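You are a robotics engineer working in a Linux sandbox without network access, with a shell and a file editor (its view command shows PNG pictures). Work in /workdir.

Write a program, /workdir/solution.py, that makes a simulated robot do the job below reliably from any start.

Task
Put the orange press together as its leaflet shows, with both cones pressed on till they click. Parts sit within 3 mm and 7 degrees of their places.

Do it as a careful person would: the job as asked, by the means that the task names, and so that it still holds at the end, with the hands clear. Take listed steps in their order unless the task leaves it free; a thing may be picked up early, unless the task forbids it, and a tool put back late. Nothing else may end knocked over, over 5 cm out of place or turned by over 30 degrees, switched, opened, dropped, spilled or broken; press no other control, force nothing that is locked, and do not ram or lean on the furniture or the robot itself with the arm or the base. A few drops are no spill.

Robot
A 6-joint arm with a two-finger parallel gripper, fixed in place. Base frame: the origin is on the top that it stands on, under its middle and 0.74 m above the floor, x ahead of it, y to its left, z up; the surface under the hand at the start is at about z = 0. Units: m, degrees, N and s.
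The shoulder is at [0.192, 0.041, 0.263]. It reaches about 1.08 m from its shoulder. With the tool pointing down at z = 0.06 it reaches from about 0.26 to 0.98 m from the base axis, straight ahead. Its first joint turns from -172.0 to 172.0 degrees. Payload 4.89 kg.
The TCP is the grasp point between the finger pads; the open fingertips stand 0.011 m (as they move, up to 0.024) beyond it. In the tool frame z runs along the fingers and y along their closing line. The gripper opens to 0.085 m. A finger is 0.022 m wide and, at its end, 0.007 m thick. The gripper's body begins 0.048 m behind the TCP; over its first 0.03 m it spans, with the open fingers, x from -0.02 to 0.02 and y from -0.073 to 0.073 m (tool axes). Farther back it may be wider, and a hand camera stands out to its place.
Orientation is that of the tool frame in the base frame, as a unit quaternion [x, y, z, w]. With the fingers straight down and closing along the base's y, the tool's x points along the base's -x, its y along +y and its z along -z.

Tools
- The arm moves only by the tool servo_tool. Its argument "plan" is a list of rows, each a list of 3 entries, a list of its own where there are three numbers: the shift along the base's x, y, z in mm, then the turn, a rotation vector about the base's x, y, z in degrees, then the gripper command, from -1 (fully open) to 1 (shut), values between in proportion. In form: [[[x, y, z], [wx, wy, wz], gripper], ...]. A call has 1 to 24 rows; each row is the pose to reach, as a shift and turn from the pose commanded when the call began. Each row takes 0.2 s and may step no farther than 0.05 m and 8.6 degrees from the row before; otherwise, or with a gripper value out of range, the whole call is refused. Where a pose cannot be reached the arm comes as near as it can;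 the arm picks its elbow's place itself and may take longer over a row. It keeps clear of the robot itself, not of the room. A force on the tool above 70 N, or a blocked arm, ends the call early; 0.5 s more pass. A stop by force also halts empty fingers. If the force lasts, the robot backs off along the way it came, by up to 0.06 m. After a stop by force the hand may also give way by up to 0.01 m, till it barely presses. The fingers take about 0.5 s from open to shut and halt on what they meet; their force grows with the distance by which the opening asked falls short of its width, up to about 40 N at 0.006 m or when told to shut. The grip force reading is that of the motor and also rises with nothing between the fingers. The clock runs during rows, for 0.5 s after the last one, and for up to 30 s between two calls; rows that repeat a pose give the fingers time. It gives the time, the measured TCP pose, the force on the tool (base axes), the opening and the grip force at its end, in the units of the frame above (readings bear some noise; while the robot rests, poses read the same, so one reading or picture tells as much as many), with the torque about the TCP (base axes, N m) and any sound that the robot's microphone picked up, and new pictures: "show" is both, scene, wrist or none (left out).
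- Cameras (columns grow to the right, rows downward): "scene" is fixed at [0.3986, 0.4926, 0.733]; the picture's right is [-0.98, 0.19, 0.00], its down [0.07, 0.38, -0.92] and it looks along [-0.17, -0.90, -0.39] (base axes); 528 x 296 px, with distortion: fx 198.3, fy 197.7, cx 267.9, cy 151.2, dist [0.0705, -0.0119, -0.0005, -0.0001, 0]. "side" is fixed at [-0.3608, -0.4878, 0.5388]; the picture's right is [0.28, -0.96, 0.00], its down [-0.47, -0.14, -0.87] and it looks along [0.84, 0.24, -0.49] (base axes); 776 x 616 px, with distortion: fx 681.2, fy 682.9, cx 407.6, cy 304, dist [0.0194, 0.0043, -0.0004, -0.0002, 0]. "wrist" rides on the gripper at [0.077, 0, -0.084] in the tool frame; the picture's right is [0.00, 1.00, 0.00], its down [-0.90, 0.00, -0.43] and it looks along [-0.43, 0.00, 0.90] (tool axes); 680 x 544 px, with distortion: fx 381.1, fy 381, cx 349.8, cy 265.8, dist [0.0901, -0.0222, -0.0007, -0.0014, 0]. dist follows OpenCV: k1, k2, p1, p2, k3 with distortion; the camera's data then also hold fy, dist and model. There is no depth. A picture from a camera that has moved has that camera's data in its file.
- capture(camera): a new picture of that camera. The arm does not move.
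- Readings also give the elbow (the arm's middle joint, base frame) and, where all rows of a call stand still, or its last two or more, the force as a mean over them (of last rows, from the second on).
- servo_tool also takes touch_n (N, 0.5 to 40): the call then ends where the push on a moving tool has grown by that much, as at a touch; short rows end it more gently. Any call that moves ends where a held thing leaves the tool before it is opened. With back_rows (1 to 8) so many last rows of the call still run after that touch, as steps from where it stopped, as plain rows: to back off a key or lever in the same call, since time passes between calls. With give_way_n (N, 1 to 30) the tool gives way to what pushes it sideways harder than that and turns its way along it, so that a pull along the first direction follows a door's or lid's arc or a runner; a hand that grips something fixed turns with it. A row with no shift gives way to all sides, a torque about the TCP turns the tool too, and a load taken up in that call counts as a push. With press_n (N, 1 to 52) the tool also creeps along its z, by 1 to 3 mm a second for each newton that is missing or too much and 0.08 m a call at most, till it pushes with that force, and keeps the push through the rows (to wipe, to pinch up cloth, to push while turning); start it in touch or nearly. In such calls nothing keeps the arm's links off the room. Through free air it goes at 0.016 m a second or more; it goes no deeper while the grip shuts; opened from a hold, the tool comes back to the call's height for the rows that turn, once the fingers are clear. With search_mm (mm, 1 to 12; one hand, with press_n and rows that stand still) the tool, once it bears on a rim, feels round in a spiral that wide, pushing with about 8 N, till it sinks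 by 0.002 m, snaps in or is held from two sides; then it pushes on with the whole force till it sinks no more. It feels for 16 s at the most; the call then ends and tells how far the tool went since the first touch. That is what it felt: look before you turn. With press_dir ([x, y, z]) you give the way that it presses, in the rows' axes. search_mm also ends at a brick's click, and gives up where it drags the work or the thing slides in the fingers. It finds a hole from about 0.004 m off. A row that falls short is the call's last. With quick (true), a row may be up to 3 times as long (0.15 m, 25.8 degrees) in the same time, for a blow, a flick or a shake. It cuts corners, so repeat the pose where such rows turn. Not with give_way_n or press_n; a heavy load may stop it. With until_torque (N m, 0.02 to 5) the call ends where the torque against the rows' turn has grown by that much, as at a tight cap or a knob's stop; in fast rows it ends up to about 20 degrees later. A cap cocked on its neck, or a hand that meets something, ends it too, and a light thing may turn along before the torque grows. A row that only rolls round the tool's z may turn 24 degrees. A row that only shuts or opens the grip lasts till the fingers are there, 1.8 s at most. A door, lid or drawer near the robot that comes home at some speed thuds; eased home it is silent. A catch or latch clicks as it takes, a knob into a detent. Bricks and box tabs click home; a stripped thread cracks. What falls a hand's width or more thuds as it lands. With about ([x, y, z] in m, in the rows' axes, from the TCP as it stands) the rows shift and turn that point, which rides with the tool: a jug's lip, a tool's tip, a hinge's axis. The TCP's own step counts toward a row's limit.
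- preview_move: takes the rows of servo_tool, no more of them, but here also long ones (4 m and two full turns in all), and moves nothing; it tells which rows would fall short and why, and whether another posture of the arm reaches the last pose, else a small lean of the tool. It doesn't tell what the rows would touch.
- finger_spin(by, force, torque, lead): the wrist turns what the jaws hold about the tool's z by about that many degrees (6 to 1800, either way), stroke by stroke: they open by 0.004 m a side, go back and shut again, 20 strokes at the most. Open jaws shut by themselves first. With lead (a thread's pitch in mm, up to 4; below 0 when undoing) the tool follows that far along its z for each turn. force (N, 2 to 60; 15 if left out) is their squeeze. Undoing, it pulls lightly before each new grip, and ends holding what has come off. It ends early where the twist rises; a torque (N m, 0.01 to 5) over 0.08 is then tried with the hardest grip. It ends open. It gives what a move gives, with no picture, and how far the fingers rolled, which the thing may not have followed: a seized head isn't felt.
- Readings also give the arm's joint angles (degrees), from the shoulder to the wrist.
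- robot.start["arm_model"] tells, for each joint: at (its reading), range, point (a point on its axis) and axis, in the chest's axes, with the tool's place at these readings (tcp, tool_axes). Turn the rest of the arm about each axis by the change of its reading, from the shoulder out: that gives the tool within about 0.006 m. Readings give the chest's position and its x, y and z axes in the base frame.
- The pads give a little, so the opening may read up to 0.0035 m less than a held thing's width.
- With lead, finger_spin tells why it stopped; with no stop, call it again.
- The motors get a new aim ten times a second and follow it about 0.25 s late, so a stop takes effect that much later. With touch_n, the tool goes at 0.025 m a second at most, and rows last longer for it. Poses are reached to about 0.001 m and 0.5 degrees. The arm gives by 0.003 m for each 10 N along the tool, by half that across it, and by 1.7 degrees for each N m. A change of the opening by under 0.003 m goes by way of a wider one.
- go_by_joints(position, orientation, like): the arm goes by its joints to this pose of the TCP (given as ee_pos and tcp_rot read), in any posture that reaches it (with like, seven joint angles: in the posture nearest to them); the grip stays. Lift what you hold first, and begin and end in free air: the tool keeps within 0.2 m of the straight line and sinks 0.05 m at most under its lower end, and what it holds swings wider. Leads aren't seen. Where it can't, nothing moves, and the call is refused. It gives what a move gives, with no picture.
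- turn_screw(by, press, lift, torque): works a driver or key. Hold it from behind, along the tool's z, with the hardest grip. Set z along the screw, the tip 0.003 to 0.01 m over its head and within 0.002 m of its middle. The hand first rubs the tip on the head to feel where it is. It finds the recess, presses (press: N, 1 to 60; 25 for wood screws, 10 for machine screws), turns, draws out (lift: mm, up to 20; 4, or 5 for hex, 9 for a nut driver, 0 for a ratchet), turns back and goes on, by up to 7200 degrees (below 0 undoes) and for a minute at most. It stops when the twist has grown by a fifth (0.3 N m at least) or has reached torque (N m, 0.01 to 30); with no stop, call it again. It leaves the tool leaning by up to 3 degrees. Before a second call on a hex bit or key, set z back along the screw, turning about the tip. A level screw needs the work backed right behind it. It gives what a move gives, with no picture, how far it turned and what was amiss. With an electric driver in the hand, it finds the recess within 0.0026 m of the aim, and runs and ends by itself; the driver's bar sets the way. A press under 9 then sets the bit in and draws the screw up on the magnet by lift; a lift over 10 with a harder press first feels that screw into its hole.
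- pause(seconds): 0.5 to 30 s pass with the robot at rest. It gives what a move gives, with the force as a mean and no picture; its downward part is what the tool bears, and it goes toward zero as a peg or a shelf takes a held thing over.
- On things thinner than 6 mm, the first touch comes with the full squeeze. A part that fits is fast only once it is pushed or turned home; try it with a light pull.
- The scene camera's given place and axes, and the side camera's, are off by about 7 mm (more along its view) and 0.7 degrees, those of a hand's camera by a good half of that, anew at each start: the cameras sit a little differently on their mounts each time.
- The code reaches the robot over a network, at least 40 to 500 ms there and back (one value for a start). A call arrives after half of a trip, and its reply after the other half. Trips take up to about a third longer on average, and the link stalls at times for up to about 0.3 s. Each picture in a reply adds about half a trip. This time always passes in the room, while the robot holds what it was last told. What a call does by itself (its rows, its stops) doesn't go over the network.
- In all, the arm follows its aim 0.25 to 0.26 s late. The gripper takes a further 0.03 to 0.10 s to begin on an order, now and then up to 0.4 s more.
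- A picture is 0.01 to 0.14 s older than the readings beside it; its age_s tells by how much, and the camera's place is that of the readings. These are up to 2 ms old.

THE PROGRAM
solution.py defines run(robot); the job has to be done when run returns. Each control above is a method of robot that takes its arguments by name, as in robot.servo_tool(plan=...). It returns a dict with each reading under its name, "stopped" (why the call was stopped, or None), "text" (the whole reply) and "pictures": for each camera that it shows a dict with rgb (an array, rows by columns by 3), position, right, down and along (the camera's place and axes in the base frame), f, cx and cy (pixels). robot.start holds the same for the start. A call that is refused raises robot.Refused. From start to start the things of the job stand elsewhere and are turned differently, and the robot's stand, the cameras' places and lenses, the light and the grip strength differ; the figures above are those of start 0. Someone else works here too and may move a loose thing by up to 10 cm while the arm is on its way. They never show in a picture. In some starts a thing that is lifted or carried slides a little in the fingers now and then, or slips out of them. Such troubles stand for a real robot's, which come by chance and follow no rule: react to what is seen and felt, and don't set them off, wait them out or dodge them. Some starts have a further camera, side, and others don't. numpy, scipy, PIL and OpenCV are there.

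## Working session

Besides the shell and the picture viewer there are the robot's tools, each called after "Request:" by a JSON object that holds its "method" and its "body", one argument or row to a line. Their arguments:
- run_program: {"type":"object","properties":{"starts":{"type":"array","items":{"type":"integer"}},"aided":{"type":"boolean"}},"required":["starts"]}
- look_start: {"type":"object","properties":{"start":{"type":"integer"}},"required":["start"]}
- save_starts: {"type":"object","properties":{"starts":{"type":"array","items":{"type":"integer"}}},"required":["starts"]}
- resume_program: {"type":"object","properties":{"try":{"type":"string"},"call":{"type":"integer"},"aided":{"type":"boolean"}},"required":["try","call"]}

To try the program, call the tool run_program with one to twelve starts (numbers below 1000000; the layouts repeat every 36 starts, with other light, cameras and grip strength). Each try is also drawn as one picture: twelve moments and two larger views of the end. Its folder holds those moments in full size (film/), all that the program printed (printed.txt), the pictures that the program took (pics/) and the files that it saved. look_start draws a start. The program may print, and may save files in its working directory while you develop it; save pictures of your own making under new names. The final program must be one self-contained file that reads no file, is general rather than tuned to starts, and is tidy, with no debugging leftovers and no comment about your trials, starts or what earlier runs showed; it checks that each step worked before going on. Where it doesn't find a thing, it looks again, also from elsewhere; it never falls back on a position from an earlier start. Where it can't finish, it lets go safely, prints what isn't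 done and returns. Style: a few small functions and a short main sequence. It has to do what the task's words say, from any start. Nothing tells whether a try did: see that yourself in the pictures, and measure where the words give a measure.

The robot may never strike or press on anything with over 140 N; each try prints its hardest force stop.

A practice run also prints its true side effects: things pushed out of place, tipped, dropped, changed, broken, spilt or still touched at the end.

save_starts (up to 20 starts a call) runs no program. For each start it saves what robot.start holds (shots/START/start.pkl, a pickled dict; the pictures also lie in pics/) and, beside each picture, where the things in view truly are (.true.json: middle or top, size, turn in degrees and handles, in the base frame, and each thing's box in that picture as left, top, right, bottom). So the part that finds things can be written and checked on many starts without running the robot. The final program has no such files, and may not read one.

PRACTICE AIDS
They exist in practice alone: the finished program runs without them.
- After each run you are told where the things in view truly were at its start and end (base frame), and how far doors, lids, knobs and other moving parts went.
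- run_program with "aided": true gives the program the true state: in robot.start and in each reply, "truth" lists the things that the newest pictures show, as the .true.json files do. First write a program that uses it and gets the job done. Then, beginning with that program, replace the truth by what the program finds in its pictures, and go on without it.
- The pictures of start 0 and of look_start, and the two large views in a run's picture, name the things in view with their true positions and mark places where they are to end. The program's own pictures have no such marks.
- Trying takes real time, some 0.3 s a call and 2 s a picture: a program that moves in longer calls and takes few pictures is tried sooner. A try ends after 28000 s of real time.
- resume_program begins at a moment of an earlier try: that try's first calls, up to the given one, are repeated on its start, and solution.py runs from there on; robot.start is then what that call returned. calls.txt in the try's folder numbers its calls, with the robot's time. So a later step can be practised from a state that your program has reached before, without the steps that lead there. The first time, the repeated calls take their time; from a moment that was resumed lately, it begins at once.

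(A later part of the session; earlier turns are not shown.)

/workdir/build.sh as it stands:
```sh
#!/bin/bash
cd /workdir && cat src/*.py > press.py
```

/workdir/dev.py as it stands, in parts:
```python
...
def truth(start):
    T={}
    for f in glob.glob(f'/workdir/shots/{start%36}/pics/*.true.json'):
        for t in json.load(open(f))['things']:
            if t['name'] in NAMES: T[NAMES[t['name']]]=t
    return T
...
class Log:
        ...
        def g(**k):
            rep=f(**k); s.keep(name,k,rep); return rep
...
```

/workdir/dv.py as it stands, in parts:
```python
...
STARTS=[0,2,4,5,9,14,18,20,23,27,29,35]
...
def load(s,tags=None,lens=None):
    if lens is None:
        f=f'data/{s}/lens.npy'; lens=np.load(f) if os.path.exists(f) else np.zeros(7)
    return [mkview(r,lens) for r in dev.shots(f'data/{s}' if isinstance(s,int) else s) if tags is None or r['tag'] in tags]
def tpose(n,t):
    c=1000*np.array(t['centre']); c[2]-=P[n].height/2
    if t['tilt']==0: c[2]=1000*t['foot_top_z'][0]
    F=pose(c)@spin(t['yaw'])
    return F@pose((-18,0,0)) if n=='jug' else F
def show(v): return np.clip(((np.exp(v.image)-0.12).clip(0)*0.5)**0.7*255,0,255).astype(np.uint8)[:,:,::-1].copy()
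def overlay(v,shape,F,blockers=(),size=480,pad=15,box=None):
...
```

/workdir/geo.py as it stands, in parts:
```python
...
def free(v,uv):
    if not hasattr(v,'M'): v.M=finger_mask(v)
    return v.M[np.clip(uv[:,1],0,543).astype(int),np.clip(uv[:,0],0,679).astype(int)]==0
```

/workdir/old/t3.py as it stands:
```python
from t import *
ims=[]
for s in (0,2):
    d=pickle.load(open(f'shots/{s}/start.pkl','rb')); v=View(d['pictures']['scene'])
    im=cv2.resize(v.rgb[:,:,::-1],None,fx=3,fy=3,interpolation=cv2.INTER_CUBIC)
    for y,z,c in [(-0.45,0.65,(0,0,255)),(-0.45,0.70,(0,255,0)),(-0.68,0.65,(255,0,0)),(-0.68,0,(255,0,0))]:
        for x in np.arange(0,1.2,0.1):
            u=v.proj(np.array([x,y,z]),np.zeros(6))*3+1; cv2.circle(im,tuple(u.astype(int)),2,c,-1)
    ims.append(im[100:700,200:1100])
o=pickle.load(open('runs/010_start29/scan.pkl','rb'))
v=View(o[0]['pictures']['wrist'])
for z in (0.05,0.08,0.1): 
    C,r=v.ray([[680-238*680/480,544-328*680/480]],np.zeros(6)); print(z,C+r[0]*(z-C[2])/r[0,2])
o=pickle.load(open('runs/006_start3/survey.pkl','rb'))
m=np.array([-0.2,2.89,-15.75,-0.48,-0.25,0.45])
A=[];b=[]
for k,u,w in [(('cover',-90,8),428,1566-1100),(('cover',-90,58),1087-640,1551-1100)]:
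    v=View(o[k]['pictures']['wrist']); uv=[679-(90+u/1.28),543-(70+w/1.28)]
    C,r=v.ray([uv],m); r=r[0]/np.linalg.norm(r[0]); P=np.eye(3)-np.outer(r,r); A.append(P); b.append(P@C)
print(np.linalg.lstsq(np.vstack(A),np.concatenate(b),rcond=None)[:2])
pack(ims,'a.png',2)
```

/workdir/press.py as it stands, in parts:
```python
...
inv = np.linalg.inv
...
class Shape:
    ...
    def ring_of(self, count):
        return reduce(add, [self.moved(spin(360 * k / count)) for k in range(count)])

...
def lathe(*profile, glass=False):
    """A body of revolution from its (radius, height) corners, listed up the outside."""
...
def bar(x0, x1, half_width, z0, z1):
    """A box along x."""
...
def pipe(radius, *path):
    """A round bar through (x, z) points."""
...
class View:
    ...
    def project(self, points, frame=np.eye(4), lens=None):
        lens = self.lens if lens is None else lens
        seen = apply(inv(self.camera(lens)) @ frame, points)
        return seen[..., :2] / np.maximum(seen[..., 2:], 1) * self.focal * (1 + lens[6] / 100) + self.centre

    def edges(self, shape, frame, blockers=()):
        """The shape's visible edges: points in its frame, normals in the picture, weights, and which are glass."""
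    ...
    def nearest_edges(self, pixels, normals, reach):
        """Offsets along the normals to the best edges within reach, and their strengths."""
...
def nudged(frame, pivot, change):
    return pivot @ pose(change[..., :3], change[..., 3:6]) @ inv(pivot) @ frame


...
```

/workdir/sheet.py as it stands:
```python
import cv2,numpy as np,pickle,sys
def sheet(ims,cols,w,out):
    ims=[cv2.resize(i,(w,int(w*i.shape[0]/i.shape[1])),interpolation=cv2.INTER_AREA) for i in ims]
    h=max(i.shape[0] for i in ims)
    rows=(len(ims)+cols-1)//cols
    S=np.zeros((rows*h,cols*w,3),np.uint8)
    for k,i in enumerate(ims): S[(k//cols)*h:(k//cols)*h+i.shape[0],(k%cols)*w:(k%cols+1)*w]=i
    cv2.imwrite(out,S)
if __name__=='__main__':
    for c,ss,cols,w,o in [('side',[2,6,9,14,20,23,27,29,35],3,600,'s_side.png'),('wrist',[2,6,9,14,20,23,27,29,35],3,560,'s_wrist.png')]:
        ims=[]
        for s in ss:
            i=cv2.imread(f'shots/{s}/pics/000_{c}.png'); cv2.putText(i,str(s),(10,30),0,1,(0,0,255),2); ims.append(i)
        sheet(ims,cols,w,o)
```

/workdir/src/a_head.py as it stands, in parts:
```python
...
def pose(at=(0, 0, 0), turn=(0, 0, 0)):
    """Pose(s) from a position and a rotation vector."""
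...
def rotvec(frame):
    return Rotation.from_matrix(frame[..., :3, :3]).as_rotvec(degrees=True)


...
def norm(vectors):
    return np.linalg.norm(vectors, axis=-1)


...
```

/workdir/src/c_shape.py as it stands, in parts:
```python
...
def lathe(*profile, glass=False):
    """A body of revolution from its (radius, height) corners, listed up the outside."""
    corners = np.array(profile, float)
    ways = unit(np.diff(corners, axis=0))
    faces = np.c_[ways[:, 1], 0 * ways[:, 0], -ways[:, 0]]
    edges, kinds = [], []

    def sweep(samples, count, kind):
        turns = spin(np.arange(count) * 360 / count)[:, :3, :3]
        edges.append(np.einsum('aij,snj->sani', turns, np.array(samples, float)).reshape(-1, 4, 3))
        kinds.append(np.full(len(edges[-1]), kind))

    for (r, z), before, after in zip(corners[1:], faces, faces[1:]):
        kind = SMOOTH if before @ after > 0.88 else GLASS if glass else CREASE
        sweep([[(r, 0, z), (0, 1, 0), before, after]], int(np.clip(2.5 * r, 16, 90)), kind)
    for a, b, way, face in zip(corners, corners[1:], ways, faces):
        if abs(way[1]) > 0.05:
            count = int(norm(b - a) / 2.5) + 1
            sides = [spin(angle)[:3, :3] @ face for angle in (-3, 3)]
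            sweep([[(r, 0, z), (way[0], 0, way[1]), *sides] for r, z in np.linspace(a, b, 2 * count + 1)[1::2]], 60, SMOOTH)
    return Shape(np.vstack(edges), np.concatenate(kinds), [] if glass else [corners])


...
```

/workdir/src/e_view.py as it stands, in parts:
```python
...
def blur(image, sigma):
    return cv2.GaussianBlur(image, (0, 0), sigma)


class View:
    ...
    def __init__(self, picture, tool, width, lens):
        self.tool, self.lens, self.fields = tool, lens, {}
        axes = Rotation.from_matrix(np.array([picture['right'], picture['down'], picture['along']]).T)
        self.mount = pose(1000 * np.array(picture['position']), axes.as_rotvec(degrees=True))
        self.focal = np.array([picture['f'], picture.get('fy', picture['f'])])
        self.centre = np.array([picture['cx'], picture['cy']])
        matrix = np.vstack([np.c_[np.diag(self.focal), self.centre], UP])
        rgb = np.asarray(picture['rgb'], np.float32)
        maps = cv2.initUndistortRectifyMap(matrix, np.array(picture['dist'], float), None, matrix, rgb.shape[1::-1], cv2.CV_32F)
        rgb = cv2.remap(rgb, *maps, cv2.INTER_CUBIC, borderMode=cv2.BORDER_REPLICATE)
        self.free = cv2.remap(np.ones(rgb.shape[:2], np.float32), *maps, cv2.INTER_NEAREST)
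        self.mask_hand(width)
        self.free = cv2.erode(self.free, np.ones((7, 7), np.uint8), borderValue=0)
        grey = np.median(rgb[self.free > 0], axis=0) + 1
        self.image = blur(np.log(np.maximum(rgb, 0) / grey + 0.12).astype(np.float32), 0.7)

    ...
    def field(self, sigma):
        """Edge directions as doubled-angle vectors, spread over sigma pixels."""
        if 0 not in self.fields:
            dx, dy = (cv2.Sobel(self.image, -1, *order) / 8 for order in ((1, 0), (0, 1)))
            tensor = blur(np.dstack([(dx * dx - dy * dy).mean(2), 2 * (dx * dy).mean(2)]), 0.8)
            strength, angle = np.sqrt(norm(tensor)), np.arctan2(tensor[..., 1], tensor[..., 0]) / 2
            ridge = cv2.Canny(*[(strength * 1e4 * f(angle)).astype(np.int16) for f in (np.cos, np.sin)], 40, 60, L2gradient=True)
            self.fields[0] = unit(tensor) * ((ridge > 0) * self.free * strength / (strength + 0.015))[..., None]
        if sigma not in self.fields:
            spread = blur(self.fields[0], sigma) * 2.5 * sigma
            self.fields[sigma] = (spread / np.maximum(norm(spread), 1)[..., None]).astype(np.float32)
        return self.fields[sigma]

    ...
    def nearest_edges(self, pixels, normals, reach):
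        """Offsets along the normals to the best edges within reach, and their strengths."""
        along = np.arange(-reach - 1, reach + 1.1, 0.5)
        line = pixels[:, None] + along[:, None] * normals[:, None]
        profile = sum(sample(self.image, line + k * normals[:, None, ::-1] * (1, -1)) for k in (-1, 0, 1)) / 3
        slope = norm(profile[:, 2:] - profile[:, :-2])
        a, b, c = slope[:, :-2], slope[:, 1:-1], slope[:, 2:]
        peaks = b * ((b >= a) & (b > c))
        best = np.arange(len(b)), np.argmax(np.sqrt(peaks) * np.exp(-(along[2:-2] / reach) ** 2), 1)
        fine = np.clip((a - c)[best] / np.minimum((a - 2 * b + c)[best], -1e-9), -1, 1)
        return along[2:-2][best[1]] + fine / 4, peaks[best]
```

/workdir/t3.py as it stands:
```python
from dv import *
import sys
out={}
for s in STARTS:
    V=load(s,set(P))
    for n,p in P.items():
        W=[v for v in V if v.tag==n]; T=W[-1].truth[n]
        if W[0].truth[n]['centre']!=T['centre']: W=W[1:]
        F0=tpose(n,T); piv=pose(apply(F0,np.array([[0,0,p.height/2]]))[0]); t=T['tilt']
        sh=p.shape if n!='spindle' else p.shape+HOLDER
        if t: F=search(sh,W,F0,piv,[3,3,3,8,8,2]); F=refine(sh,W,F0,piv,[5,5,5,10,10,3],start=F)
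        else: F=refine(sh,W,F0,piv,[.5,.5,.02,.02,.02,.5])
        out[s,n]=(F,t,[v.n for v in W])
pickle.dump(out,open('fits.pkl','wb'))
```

View /workdir/a.png

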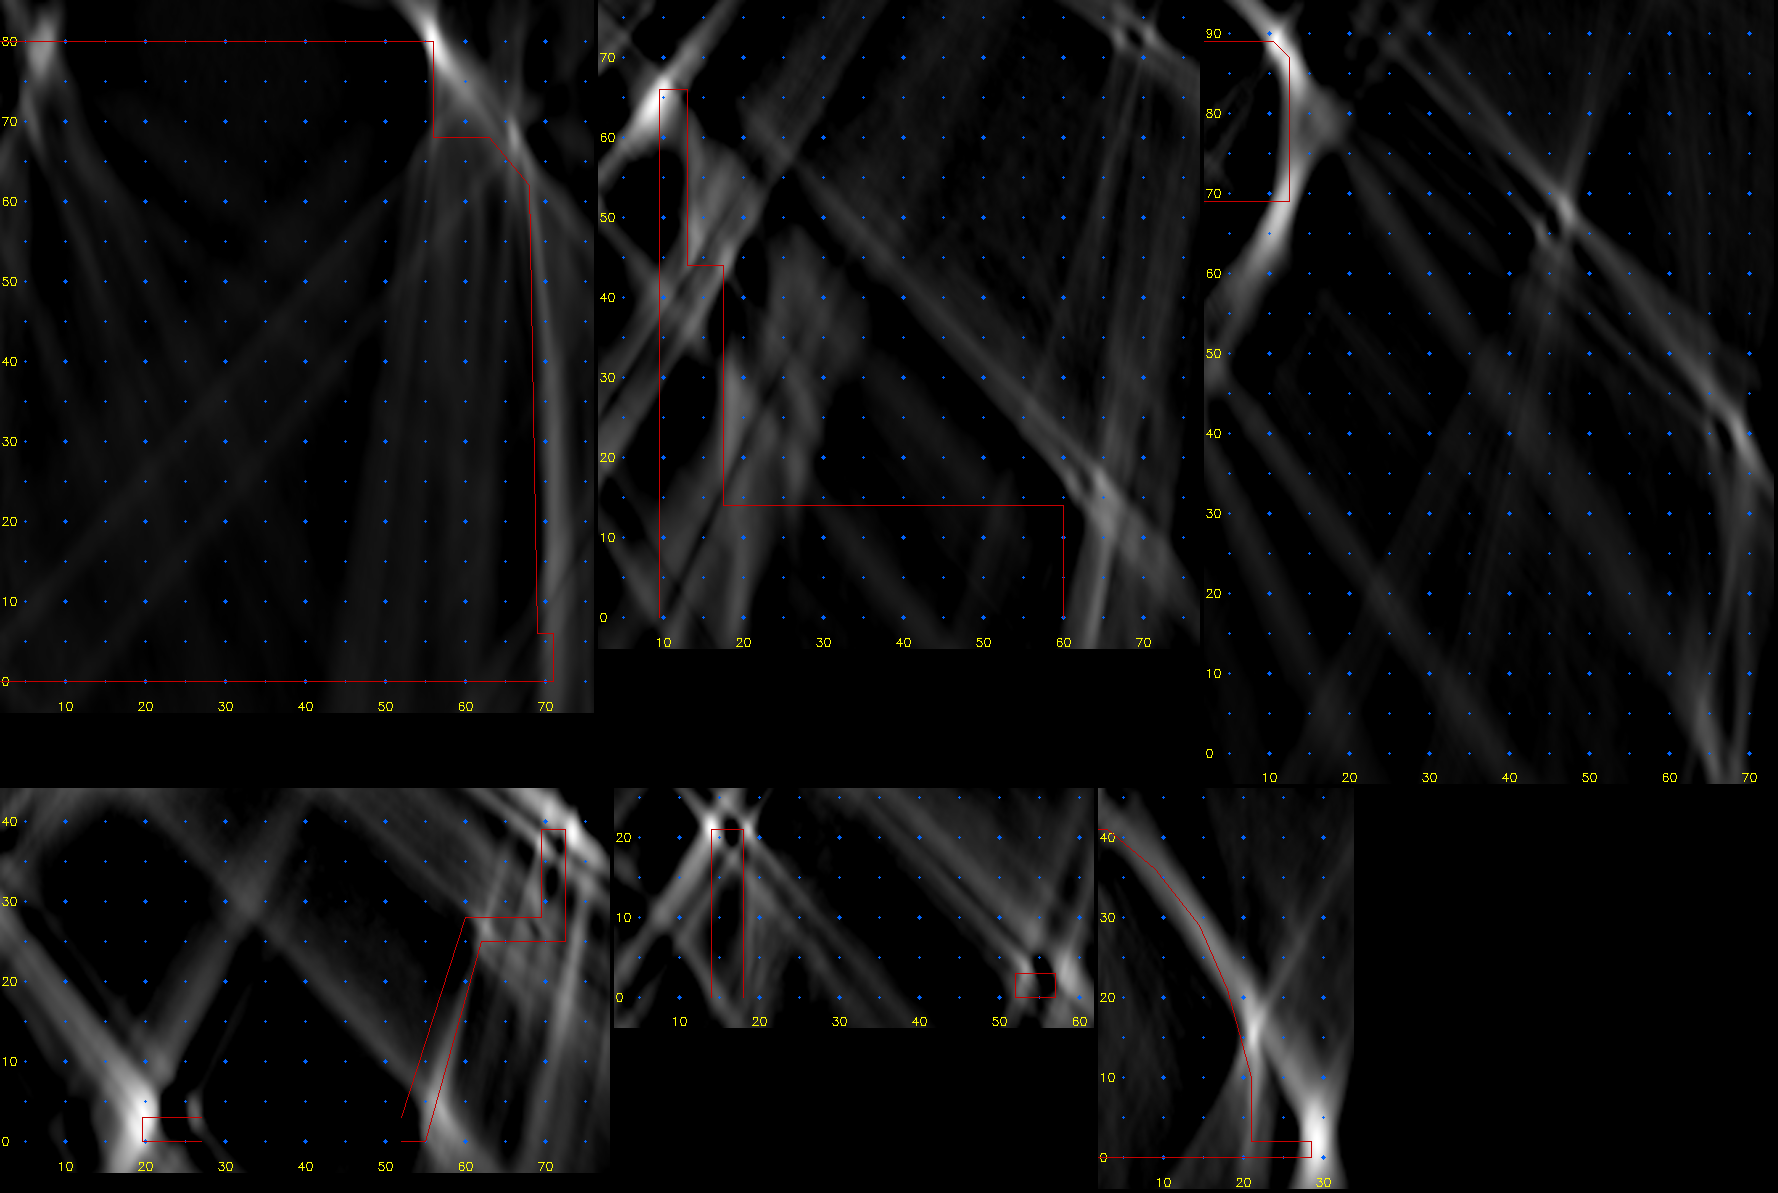

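```bash
cd /workdir && cat > dims.py <<'E'
from dv import *
import re, sys, json
from scipy.spatial import cKDTree
# {name=value} marks a free number; {name} reuses it
TPL=dict(
motor="lathe((0, 0), ({a=71}, 0), ({a}, {b=10}), ({c=66}, {d=68}), ({e=56}, {d}), ({e}, 80), (0, 80)) + lathe(({a}, {b}), ({a}, {b}+.1), (80, {b}+.1), glass=True) + bar(-{f=7.4}, {f}, {f}, 80, 80) + bar(55, {g=64}, {h=9}, {d}, {i=78})",
jug="lathe(({a=64.5}, 0), ({a}, {b=15}), ({c=17.5}, {b}), ({c}, {d=44}), ({e=13}, {d}), ({e}, {f=66}), ({g=9.7}, {f}), ({g}, 0)) + lathe(({a}, {b}), ({h=70}, 72), ({i=67}, 72), ({j=61.5}, {b}), (50, {b}), glass=True) + pipe({k=6}, (68, {l=64}), ({m=88}, {l}), ({n=98}, {o=54}), ({n}, {p=36}), ({m}, {q=26}), (66, {q}))",
spindle="lathe((0, 12), ({a=8.25}, 12), ({a}, {b=68}), ({c=4}, {b}), ({c}, {d=93}), ({e=2.5}, 96), (0, 96)) + bar(-{f=5.5}, {f}, {f}, {b}, {g=80}) + lathe(({h=12.5}, 0), ({h}, {i=24}), ({j=9.5}, {i}), ({j}, 0))",
disc="lathe(({a=53}, 0), ({b=57}, 0), ({b}, {c=3}), ({a}, {c}), ({a}, 0)) + lathe(({d=18}, 0), ({d}, {g=21}), ({e=14}, {g}), ({e}, 0)) + bar(17, 54, {f=4.5}, 0, {c}).ring_of(12)",
basket="lathe((56, 0), ({a=59}, 0), (64, {b=24}), ({c=72.5}, {b}), ({c}, {k=39}), ({d=69.5}, {k}), ({d}, {e=27}), ({f=62}, {e}), ({g=56}, {h=3}), (55, {h})) + lathe((27, {h}), ({i=19.6}, {h}), ({i}, 0), (27, 0))",
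sweeper="lathe((0, {a=10}), ({b=14}, {a}), ({b}, {j=26}), (0, {j})) + bar(-{c=6}, {c}, {c}, {j}, {j}) + (bar(13, {d=30}, {e=2.2}, {f=10}, {g=14}) + bar({d}, {h=52}, {i=2}, 0, {k=14})).ring_of(4)",
small="lathe((0, 0), ({a=28.7}, 0), ({a}, {b=2.5}), ({c=21}, {b}), ({c}, {d=15}), ({e=17.5}, 24), ({f=13}, 32), ({g=7}, 38), (2.5, {h=41}), (0, {h}))",
large="lathe((0, 0), ({a=28.7}, 0), ({a}, {b=10}), ({c=24}, 22), ({d=19}, 33), ({e=12}, 43), ({f=5}, 49), (0, {h=51}))",
cover="lathe((0, {a=68}), ({b=12.5}, {a}), ({b}, {c=87}), ({d=10.5}, {i=89}), (0, {i})) + lathe((60, 0), ({e=68}, 0), ({e}, {f=40}), ({g=47}, {h=68}), (13, {h}), glass=True)")
TPL['motor']=TPL['motor'].replace(" + lathe(({a}, {b}), ({a}, {b}+.1), (80, {b}+.1), glass=True)","")
vals={n:{k:float(v) for k,v in re.findall(r'\{(\w)=([\d.]+)\}',t)} for n,t in TPL.items()}
v0={n:dict(v) for n,v in vals.items()}
TPL={n:re.sub(r'\{(\w)=[\d.]+\}',r'{\1}',t) for n,t in TPL.items()}
def build(n,d): return eval(TPL[n].format(**d))
fits=pickle.load(open('fits.pkl','rb'))
idx={}; 
def slot(key,k):
    if key not in idx: idx[key]=np.arange(k)+sum(map(len,idx.values()))
    return idx[key]
for n in TPL: slot(n,len(vals[n]))
for s in STARTS:
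    slot(s,7)
    for n in TPL: slot((s,n),6)
N=sum(map(len,idx.values()))
VV={}
for s in STARTS:
    VV[s]={v.n:v for v in load(s,set(P))}
F={k:f[0] for k,f in fits.items()}
for reach in (5,4,3,3,2.5,2,2,2):
    H=np.zeros((N,N)); g=np.zeros(N); rep=[]
    for n in TPL:
        sh=build(n,vals[n]); tree=cKDTree(sh.edges[:,0]); dP=[]
        for k in vals[n]:
            for e in (1e-4,-1e-4):
                s2=build(n,{**vals[n],k:vals[n][k]+e})
                if len(s2.edges)==len(sh.edges): break
            dP.append((s2.edges[:,0]-sh.edges[:,0])/e)
        dP=np.array(dP); allm=[]
        i=idx[n]; H[i,i]+=1/1.5**2; g[i]+=np.array([vals[n][k]-v0[n][k] for k in vals[n]])/1.5**2
        for s in STARTS:
            f=F[s,n]; piv=pose(f[:3,3]); t=fits[s,n][1]
            for k in fits[s,n][2]:
                v=VV[s][k]; pts,nr,w,gl=v.edges(sh,f); uv=v.project(pts,f); off,st=v.nearest_edges(uv,nr,reach); ii=tree.query(pts)[1]
                d=lambda u:((u-uv)*nr).sum(1)*100
                J=[d(v.project(pts+.01*q[ii],f)) for q in dP]+[d(v.project(pts,f,v.lens+.01*e)) for e in np.eye(7)]+[d(v.project(pts,nudged(f,piv,.01*e))) for e in np.eye(6)]
                J=np.array(J); tr=w*st/(st+.06)/(1+(off*4/reach)**2)*.5; i=np.r_[idx[n],idx[s],idx[s,n]]
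                H[np.ix_(i,i)]+=(J*tr)@J.T; g[i]+=J@(tr*-off); allm.append(off)
            T=tpose(n,VV[s][k].truth[n]); e=np.r_[(f-T)[:3,3],rotvec(f@inv(T))]
            sg=np.array([.3,.3,.02,.02,.02,.3]) if not t else np.array([9,9,9,20,20,3.])
            i=idx[s,n]; H[i,i]+=sg**-2; g[i]+=e/sg**2
        rep.append(round(float(np.median(abs(np.concatenate(allm)))),2))
    for s in STARTS:
        sg=np.array([4,4,10,.5,.5,.5,1]); i=idx[s]; l=next(iter(VV[s].values())).lens; H[i,i]+=sg**-2.; g[i]+=l/sg**2
    x=-np.linalg.solve(H,g); print(reach,rep,flush=True)
    for n in TPL:
        for k,d in zip(vals[n],x[idx[n]]): vals[n][k]+=d
        for s in STARTS: F[s,n]=nudged(F[s,n],pose(F[s,n][:3,3]),x[idx[s,n]])
    for s in STARTS: next(iter(VV[s].values())).lens[:]+=x[idx[s]]
for n in TPL: print(n,TPL[n].format(**{k:round(float(v),1) for k,v in vals[n].items()}))
for s in STARTS:
    l=next(iter(VV[s].values())).lens; print(s,l); np.save(f'data/{s}/lens.npy',l)
pickle.dump({k:(F[k],)+fits[k][1:] for k in F},open('fits.pkl','wb'))
ims=[overlay(VV[s][fits[s,n][2][0]],build(n,vals[n]),F[s,n]) for n,s in zip(TPL,[2,2,4,4,5,9,9,14,18])]+[overlay(VV[s][fits[s,n][2][0]],build(n,vals[n]),F[s,n]) for n,s in [('jug',4),('jug',9),('motor',4)]]
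sheet(ims,4,480,'a.png')
E
sed -i 's/V=load(s,set(P))$/V=load(s,set(P))/' t3.py; time python3 dims.py
```

```text
Traceback (most recent call last):
  File "/workdir/dims.py", line 42, in <module>
    dP.append((s2.edges[:,0]-sh.edges[:,0])/e)
               ~~~~~~~~~~~~~^~~~~~~~~~~~~~
ValueError: operands could not be broadcast together with shapes (1674,3) (1734,3) 

real	0m38.418s
user	0m29.609s
sys	0m12.307s
```

View /workdir/a.png

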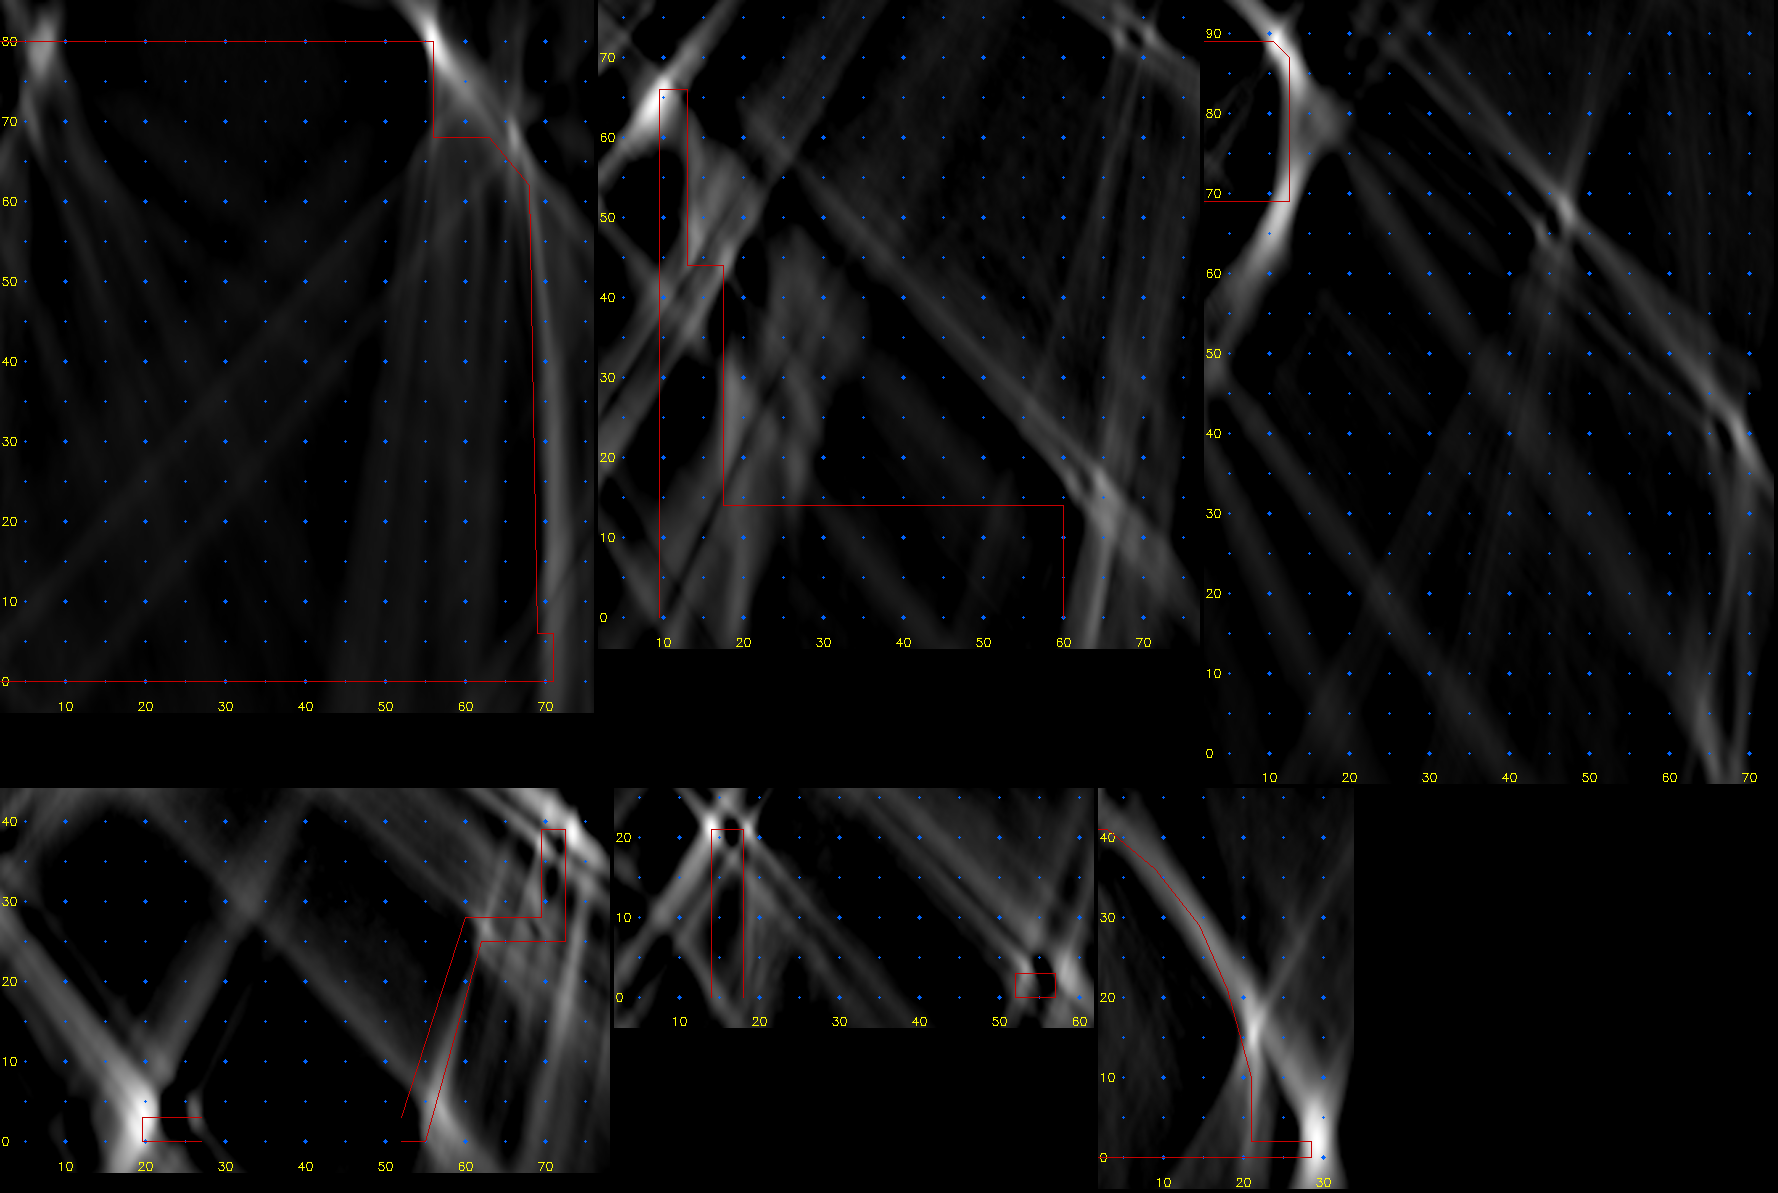

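```bash
cd /workdir && sed -i 's/vals={n:{k:float(v) for/vals={n:{k:float(v)+np.random.uniform(.003,.03) for/' dims.py && export OMP_NUM_THREADS=1 OPENBLAS_NUM_THREADS=1 && time python3 dims.py
```

```text
5 [0.45, 1.13, 0.58, 0.56, 1.06, 0.65, 0.72, 1.42, 1.16]
4 [0.42, 0.83, 0.44, 0.38, 0.75, 0.41, 0.61, 0.64, 0.83]
3 [0.41, 0.61, 0.42, 0.33, 0.58, 0.35, 0.56, 0.39, 0.64]
3 [0.4, 0.52, 0.41, 0.31, 0.52, 0.31, 0.55, 0.36, 0.58]
2.5 [0.39, 0.46, 0.41, 0.29, 0.48, 0.3, 0.55, 0.36, 0.53]
2 [0.38, 0.43, 0.41, 0.28, 0.45, 0.3, 0.53, 0.39, 0.49]
2 [0.38, 0.41, 0.41, 0.28, 0.44, 0.3, 0.52, 0.4, 0.47]
2 [0.38, 0.4, 0.42, 0.27, 0.44, 0.3, 0.5, 0.41, 0.46]
motor lathe((0, 0), (70.9, 0), (70.9, 15.9), (66.2, 68.0), (56.1, 68.0), (56.1, 80), (0, 80)) + bar(-7.4, 7.4, 7.4, 80, 80) + bar(55, 64.9, 8.7, 68.0, 76.7)
jug lathe((64.8, 0), (64.8, 16.2), (18.1, 16.2), (18.1, 44.1), (13.6, 44.1), (13.6, 65.6), (10.0, 65.6), (10.0, 0)) + lathe((64.8, 16.2), (71.0, 72), (67.2, 72), (61.5, 16.2), (50, 16.2), glass=True) + pipe(5.5, (68, 63.1), (90.0, 63.1), (98.8, 56.5), (98.8, 34.1), (90.0, 24.8), (66, 24.8))
spindle lathe((0, 12), (8.2, 12), (8.2, 67.4), (4.3, 67.4), (4.3, 93.0), (2.9, 96), (0, 96)) + bar(-5.5, 5.5, 5.5, 67.4, 79.8) + lathe((12.8, 0), (12.8, 24.1), (9.8, 24.1), (9.8, 0))
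disc lathe((53.0, 0), (58.2, 0), (58.2, 3.0), (53.0, 3.0), (53.0, 0)) + lathe((18.7, 0), (18.7, 20.9), (14.0, 20.9), (14.0, 0)) + bar(17, 54, 4.6, 0, 3.0).ring_of(12)
basket lathe((56, 0), (59.0, 0), (64, 22.1), (73.6, 22.1), (73.6, 37.7), (69.6, 37.7), (69.6, 26.6), (62.6, 26.6), (55.5, 3.3), (55, 3.3)) + lathe((27, 3.3), (19.8, 3.3), (19.8, 0), (27, 0))
sweeper lathe((0, 12.3), (14.1, 12.3), (14.1, 26.2), (0, 26.2)) + bar(-5.9, 5.9, 5.9, 26.2, 26.2) + (bar(13, 29.7, 2.4, 11.2, 16.2) + bar(29.7, 52.1, 1.9, 0, 15.0)).ring_of(4)
small lathe((0, 0), (29.2, 0), (29.2, 0.6), (21.1, 0.6), (21.1, 15.0), (16.7, 24), (11.4, 32), (6.4, 38), (2.5, 41.5), (0, 41.5))
large lathe((0, 0), (29.3, 0), (29.3, 14.0), (25.8, 22), (20.1, 33), (12.5, 43), (6.7, 49), (0, 51.0))
cover lathe((0, 69.1), (12.0, 69.1), (12.0, 86.5), (10.9, 88.7), (0, 88.7)) + lathe((60, 0), (68.8, 0), (68.8, 40.0), (47.0, 68.1), (13, 68.1), glass=True)
0 [-3.12 -2.04 -3.56  0.04 -0.1  -0.18 -0.37]
2 [-2.47 -1.89 -0.03 -0.25 -0.38  0.22 -0.99]
4 [ 3.1   2.97 -0.36  0.07  0.41  0.2  -0.49]
5 [-0.04 -3.02  7.01  0.01  0.04  0.05 -0.7 ]
9 [ 2.77  0.27  7.9   0.14 -0.29  0.37 -0.44]
14 [ 0.07  1.21  2.09 -0.05  0.02 -0.15 -0.44]
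18 [ 3.16  2.95  0.97  0.05 -0.21  0.19 -0.5 ]
20 [ 1.39 -4.25 -1.51 -0.17 -0.39 -0.09 -1.38]
23 [ 0.95 -0.05  7.41  0.14  0.37 -0.29 -0.48]
27 [-2.46  1.73 -4.4  -0.2   0.33  0.36 -0.62]
29 [-3.88  1.03 -1.09  0.06 -0.16  0.2  -0.44]
35 [ 0.95  2.43  3.96 -0.05 -0.03  0.1  -0.11]
real	1m5.174s
user	0m57.971s
sys	0m10.551s
```

View /workdir/a.png

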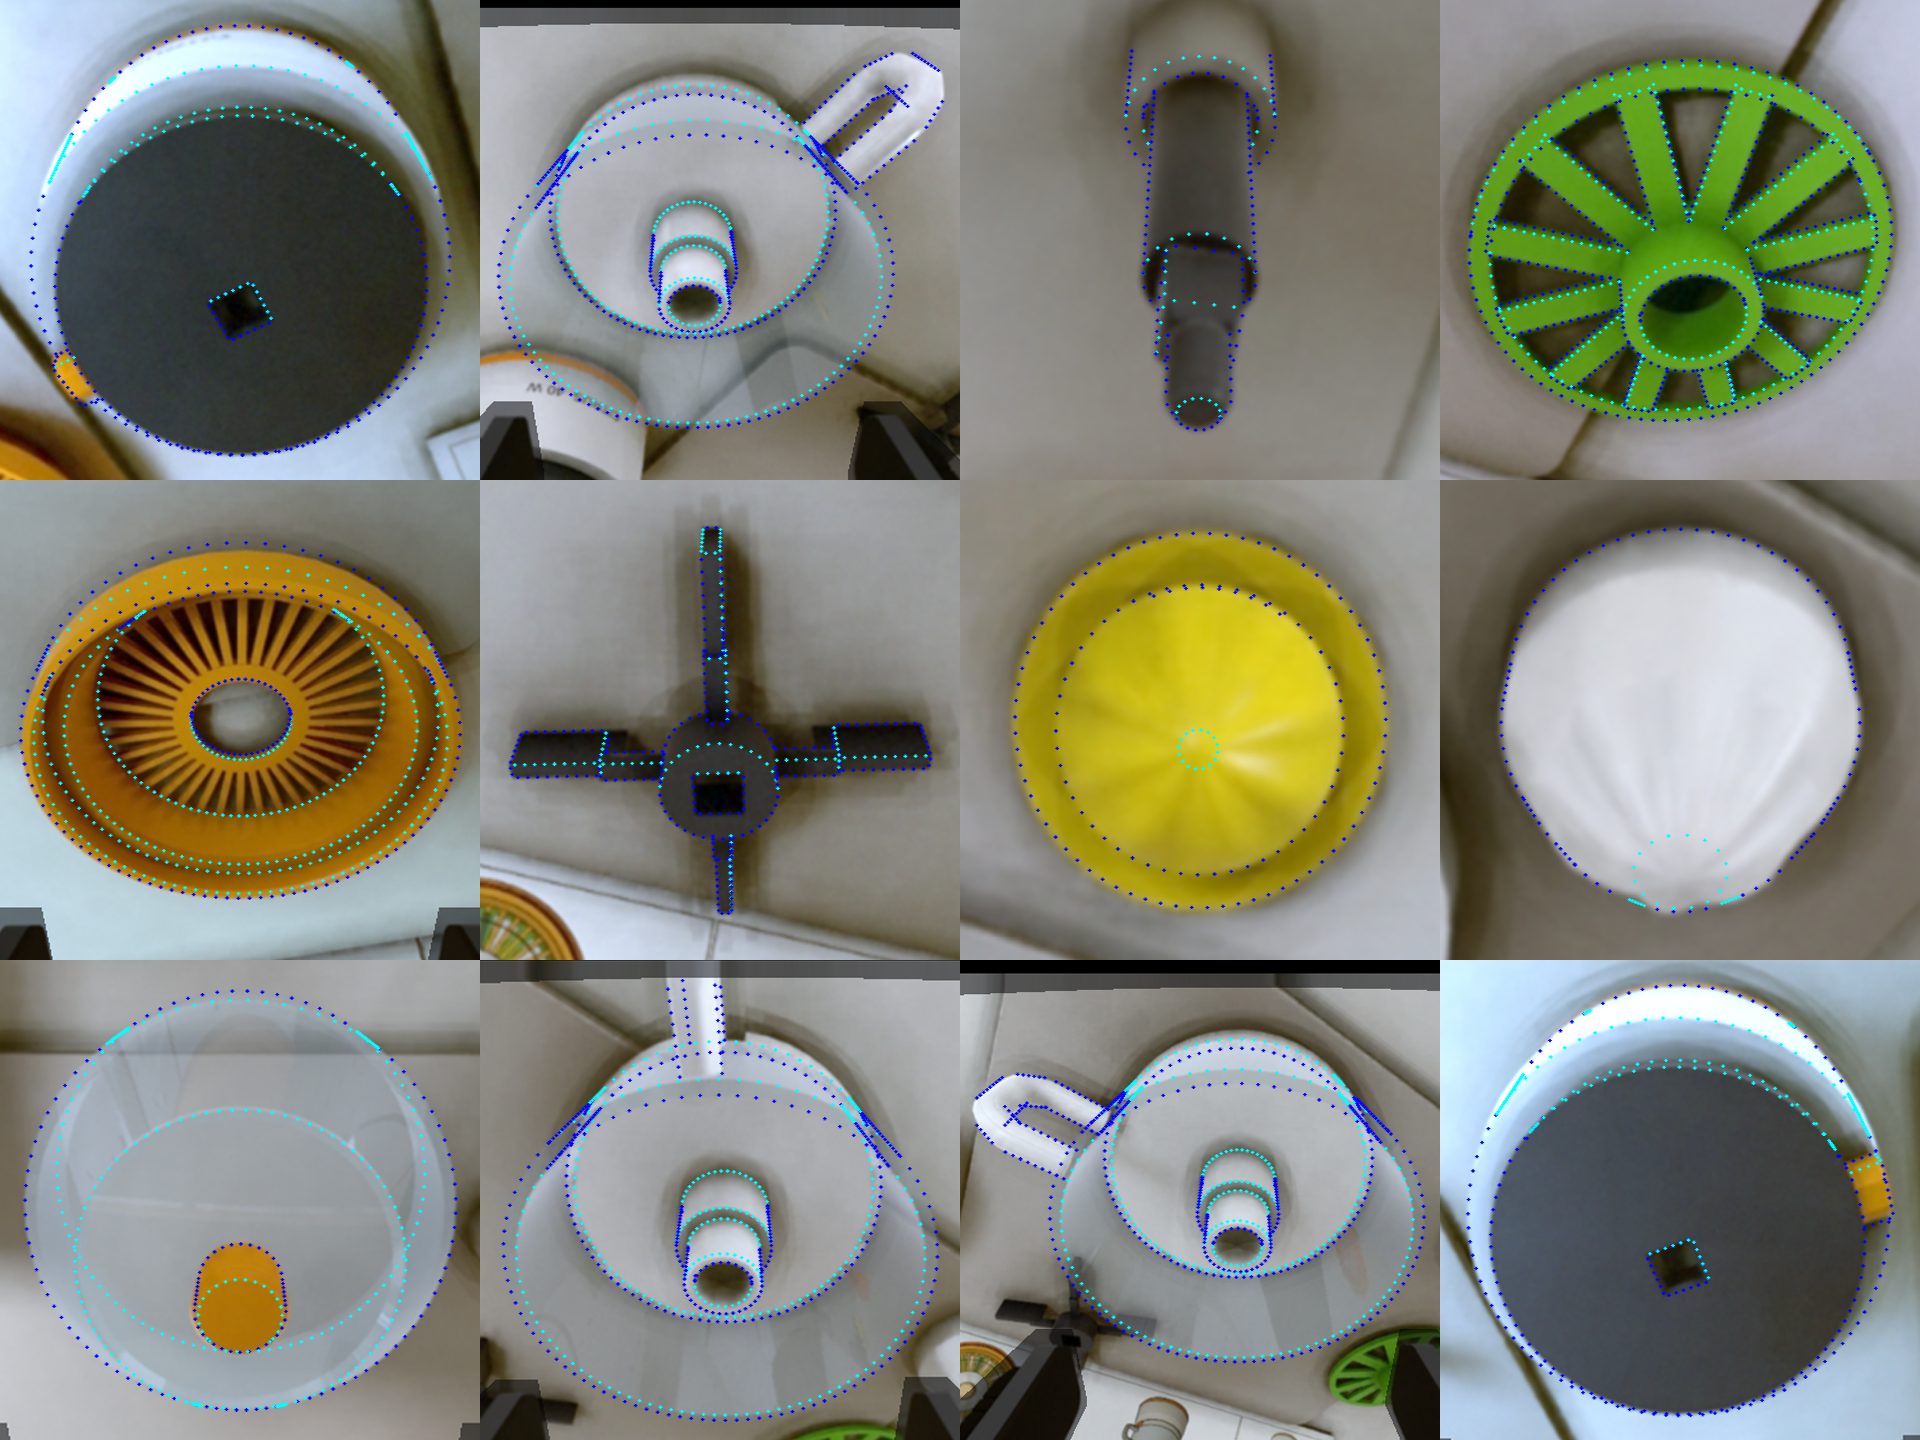

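```bash
cd /workdir && python3 - <<'E'
import re
s=open('src/e_view.py').read()
s=s.replace("""        grey = np.median(rgb[self.free > 0], axis=0) + 1
        self.image = blur(np.log(np.maximum(rgb, 0) / grey + 0.12).astype(np.float32), 0.7)""","""        grey = np.median(rgb[::4, ::4][self.free[::4, ::4] > 0], axis=0) + 1
        self.image = blur(np.maximum(rgb, 0) / grey + 0.12, 0.7)""")
s=s.replace("cv2.Sobel(self.image, -1, *order)","cv2.Sobel(np.log(self.image), -1, *order)")
s=s.replace("""        slope = norm(profile[:, 2:] - profile[:, :-2])
""","""        slope = norm(profile[:, 2:] - profile[:, :-2]) / profile.mean((1, 2))[:, None].clip(0.1)
""")
open('src/e_view.py','w').write(s)
s=open('src/c_shape.py').read().replace("before @ after > 0.88","before @ after > 0.935"); open('src/c_shape.py','w').write(s)
s=open('dv.py').read().replace("np.exp(v.image)-0.12","v.image-0.12"); open('dv.py','w').write(s)
s=open('dims.py').read()
a=s.index('TPL=dict('); b=s.index("vals={n:")
s=s[:a]+'''TPL=dict(
motor="lathe((0, 0), ({a=71}, 0), ({a}, {b=14}), ({c=66}, {d=68}), ({e=56}, {d}), ({e}, 80), (0, 80)) + bar(-{f=7.4}, {f}, {f}, 80, 80) + bar(55, {g=64.5}, {h=8.7}, {d}, {i=77})",
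jug="lathe((58, 0), ({r=65}, 0), ({a=64.5}, {b=16}), ({c=17.5}, {b}), ({c}, {d=44}), ({e=13}, {d}), ({e}, {f=66}), ({g=10}, {f}), ({g}, 0)) + lathe(({a}, {b}), ({h=70}, 72), ({i=67}, 72), ({j=61.5}, {b}), (50, {b}), glass=True) + pipe({k=5.5}, (68, {l=63}), ({m=90}, {l}), ({n=98.8}, {o=56}), ({n}, {p=34}), ({m}, {q=25}), (66, {q}))",
spindle="lathe((0, 12), ({a=8.25}, 12), ({a}, {b=68}), ({c=4}, {b}), ({c}, {d=93}), ({e=2.5}, 96), (0, 96)) + bar(-{f=5.5}, {f}, {f}, {b}, {g=80}) + lathe(({h=12.5}, 0), ({h}, {i=24}), ({j=9.5}, {i}), ({j}, 0))",
disc="lathe(({a=53}, 0), ({b=57}, 0), ({b}, {c=3}), ({a}, {c}), ({a}, 0)) + lathe(({d=18}, 0), ({d}, {g=21}), ({e=14}, {g}), ({e}, 0)) + bar(17, 54, {f=4.5}, 0, {c}).ring_of(12)",
basket="lathe((55, 0), ({a=59}, 0), (64, {b=26}), ({c=72.5}, {b}), ({c}, {k=39}), ({d=69.5}, {k}), ({d}, {e=27}), ({f=62}, {e}), ({g=56}, {h=3}), (55, {h})) + lathe((27, {h}), ({i=19.6}, {h}), ({i}, 0), (27, 0))",
sweeper="lathe((0, {a=12}), ({b=14}, {a}), ({b}, {j=26}), (0, {j})) + bar(-{c=6}, {c}, {c}, {j}, {j}) + (bar(13, {d=29.7}, {e=2.4}, {f=11}, {g=16}) + bar({l=25}, {h=52}, {i=2}, 0, {k=15})).ring_of(4)",
small="lathe((0, 0), ({a=28.7}, 0), ({a}, {b=2}), ({c=21}, {b}), ({c}, {d=15}), ({e=16.7}, 24), ({f=11.4}, 32), ({g=6.4}, 38), (3, {i=40.6}), (0, {h=41.5}))",
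large="lathe((0, 0), ({a=28.7}, 0), ({a}, {b=14}), ({c=25}, 22), ({d=19.6}, 33), ({e=12.3}, 43), ({f=6.5}, 48.5), (3, {i=50.4}), (0, {h=51}))",
cover="lathe((0, {a=69}), ({b=12.3}, {a}), ({b}, {c=87}), ({d=10.5}, {i=89}), (0, {i})) + lathe((60, 0), ({e=68}, 0), ({e}, {f=40}), ({g=47}, {h=68}), (13, {h}), glass=True)")
'''+s[b:]
s=s.replace("for reach in (5,4,3,3,2.5,2,2,2)","for reach in (4,3,3,3,2.5,2,2,2,2,2)").replace("sg=np.array([4,4,10,.5,.5,.5,1])","sg=np.array([4,4,10,.5,.5,.5,.7])")
open('dims.py','w').write(s)
E
./build.sh; export OMP_NUM_THREADS=1 OPENBLAS_NUM_THREADS=1; time python3 dims.py | tail -23
```

```text
2 [0.35, 0.35, 0.36, 0.24, 0.38, 0.28, 0.38, 0.39, 0.4]
2 [0.34, 0.35, 0.37, 0.24, 0.38, 0.28, 0.38, 0.39, 0.4]
motor lathe((0, 0), (70.7, 0), (70.7, 18.9), (66.2, 67.8), (56.1, 67.8), (56.1, 80), (0, 80)) + bar(-7.5, 7.5, 7.5, 80, 80) + bar(55, 65.7, 8.7, 67.8, 73.7)
jug lathe((58, 0), (64.2, 0), (64.8, 16.2), (18.1, 16.2), (18.1, 44.2), (13.6, 44.2), (13.6, 65.9), (10.3, 65.9), (10.3, 0)) + lathe((64.8, 16.2), (71.1, 72), (67.2, 72), (61.4, 16.2), (50, 16.2), glass=True) + pipe(5.5, (68, 63.1), (90.5, 63.1), (98.9, 57.0), (98.9, 33.8), (90.5, 24.7), (66, 24.7))
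spindle lathe((0, 12), (8.3, 12), (8.3, 67.5), (4.4, 67.5), (4.4, 93.1), (3.0, 96), (0, 96)) + bar(-5.5, 5.5, 5.5, 67.5, 79.9) + lathe((12.8, 0), (12.8, 24.0), (9.9, 24.0), (9.9, 0))
disc lathe((53.1, 0), (58.3, 0), (58.3, 3.0), (53.1, 3.0), (53.1, 0)) + lathe((18.6, 0), (18.6, 20.8), (14.1, 20.8), (14.1, 0)) + bar(17, 54, 4.5, 0, 3.0).ring_of(12)
basket lathe((55, 0), (59.0, 0), (64, 23.2), (73.9, 23.2), (73.9, 38.2), (69.8, 38.2), (69.8, 26.5), (62.7, 26.5), (55.5, 3.3), (55, 3.3)) + lathe((27, 3.3), (19.8, 3.3), (19.8, 0), (27, 0))
sweeper lathe((0, 12.3), (14.0, 12.3), (14.0, 26.3), (0, 26.3)) + bar(-6.0, 6.0, 6.0, 26.3, 26.3) + (bar(13, 29.9, 2.4, 11.3, 16.4) + bar(24.2, 52.2, 2.0, 0, 15.1)).ring_of(4)
small lathe((0, 0), (29.2, 0), (29.2, 2.3), (21.1, 2.3), (21.1, 14.6), (17.3, 24), (11.9, 32), (6.6, 38), (3, 41.2), (0, 41.5))
large lathe((0, 0), (29.2, 0), (29.2, 13.7), (25.8, 22), (20.1, 33), (12.4, 43), (7.4, 48.5), (3, 50.4), (0, 51.0))
cover lathe((0, 69.1), (12.4, 69.1), (12.4, 86.4), (10.9, 89.1), (0, 89.1)) + lathe((60, 0), (68.8, 0), (68.8, 39.8), (47.0, 68.1), (13, 68.1), glass=True)
0 [-3.12 -1.75 -4.3   0.11 -0.1  -0.18 -0.04]
2 [-2.66 -1.48 -1.27 -0.12 -0.31  0.15 -0.27]
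4 [ 3.13  3.43 -1.35  0.2   0.41  0.16  0.05]
5 [-0.06 -2.56  5.89  0.15  0.05  0.04 -0.06]
9 [ 2.72  0.53  6.87  0.21 -0.27  0.33  0.1 ]
14 [ 0.03  1.47  1.31  0.02  0.04 -0.16 -0.06]
18 [ 3.24  3.23 -0.05  0.12 -0.24  0.2   0.  ]
20 [ 1.44 -3.77 -2.85 -0.01 -0.41 -0.03 -0.59]
23 [ 1.    0.21  6.56  0.21  0.35 -0.28  0.01]
27 [-2.62  2.17 -5.3  -0.06  0.38  0.38 -0.08]
29 [-3.95  1.39 -1.75  0.16 -0.14  0.2  -0.09]
35 [ 0.99  2.72  3.19  0.03 -0.04  0.09  0.31]
real	1m11.233s
user	1m4.052s
sys	0m10.780s
```

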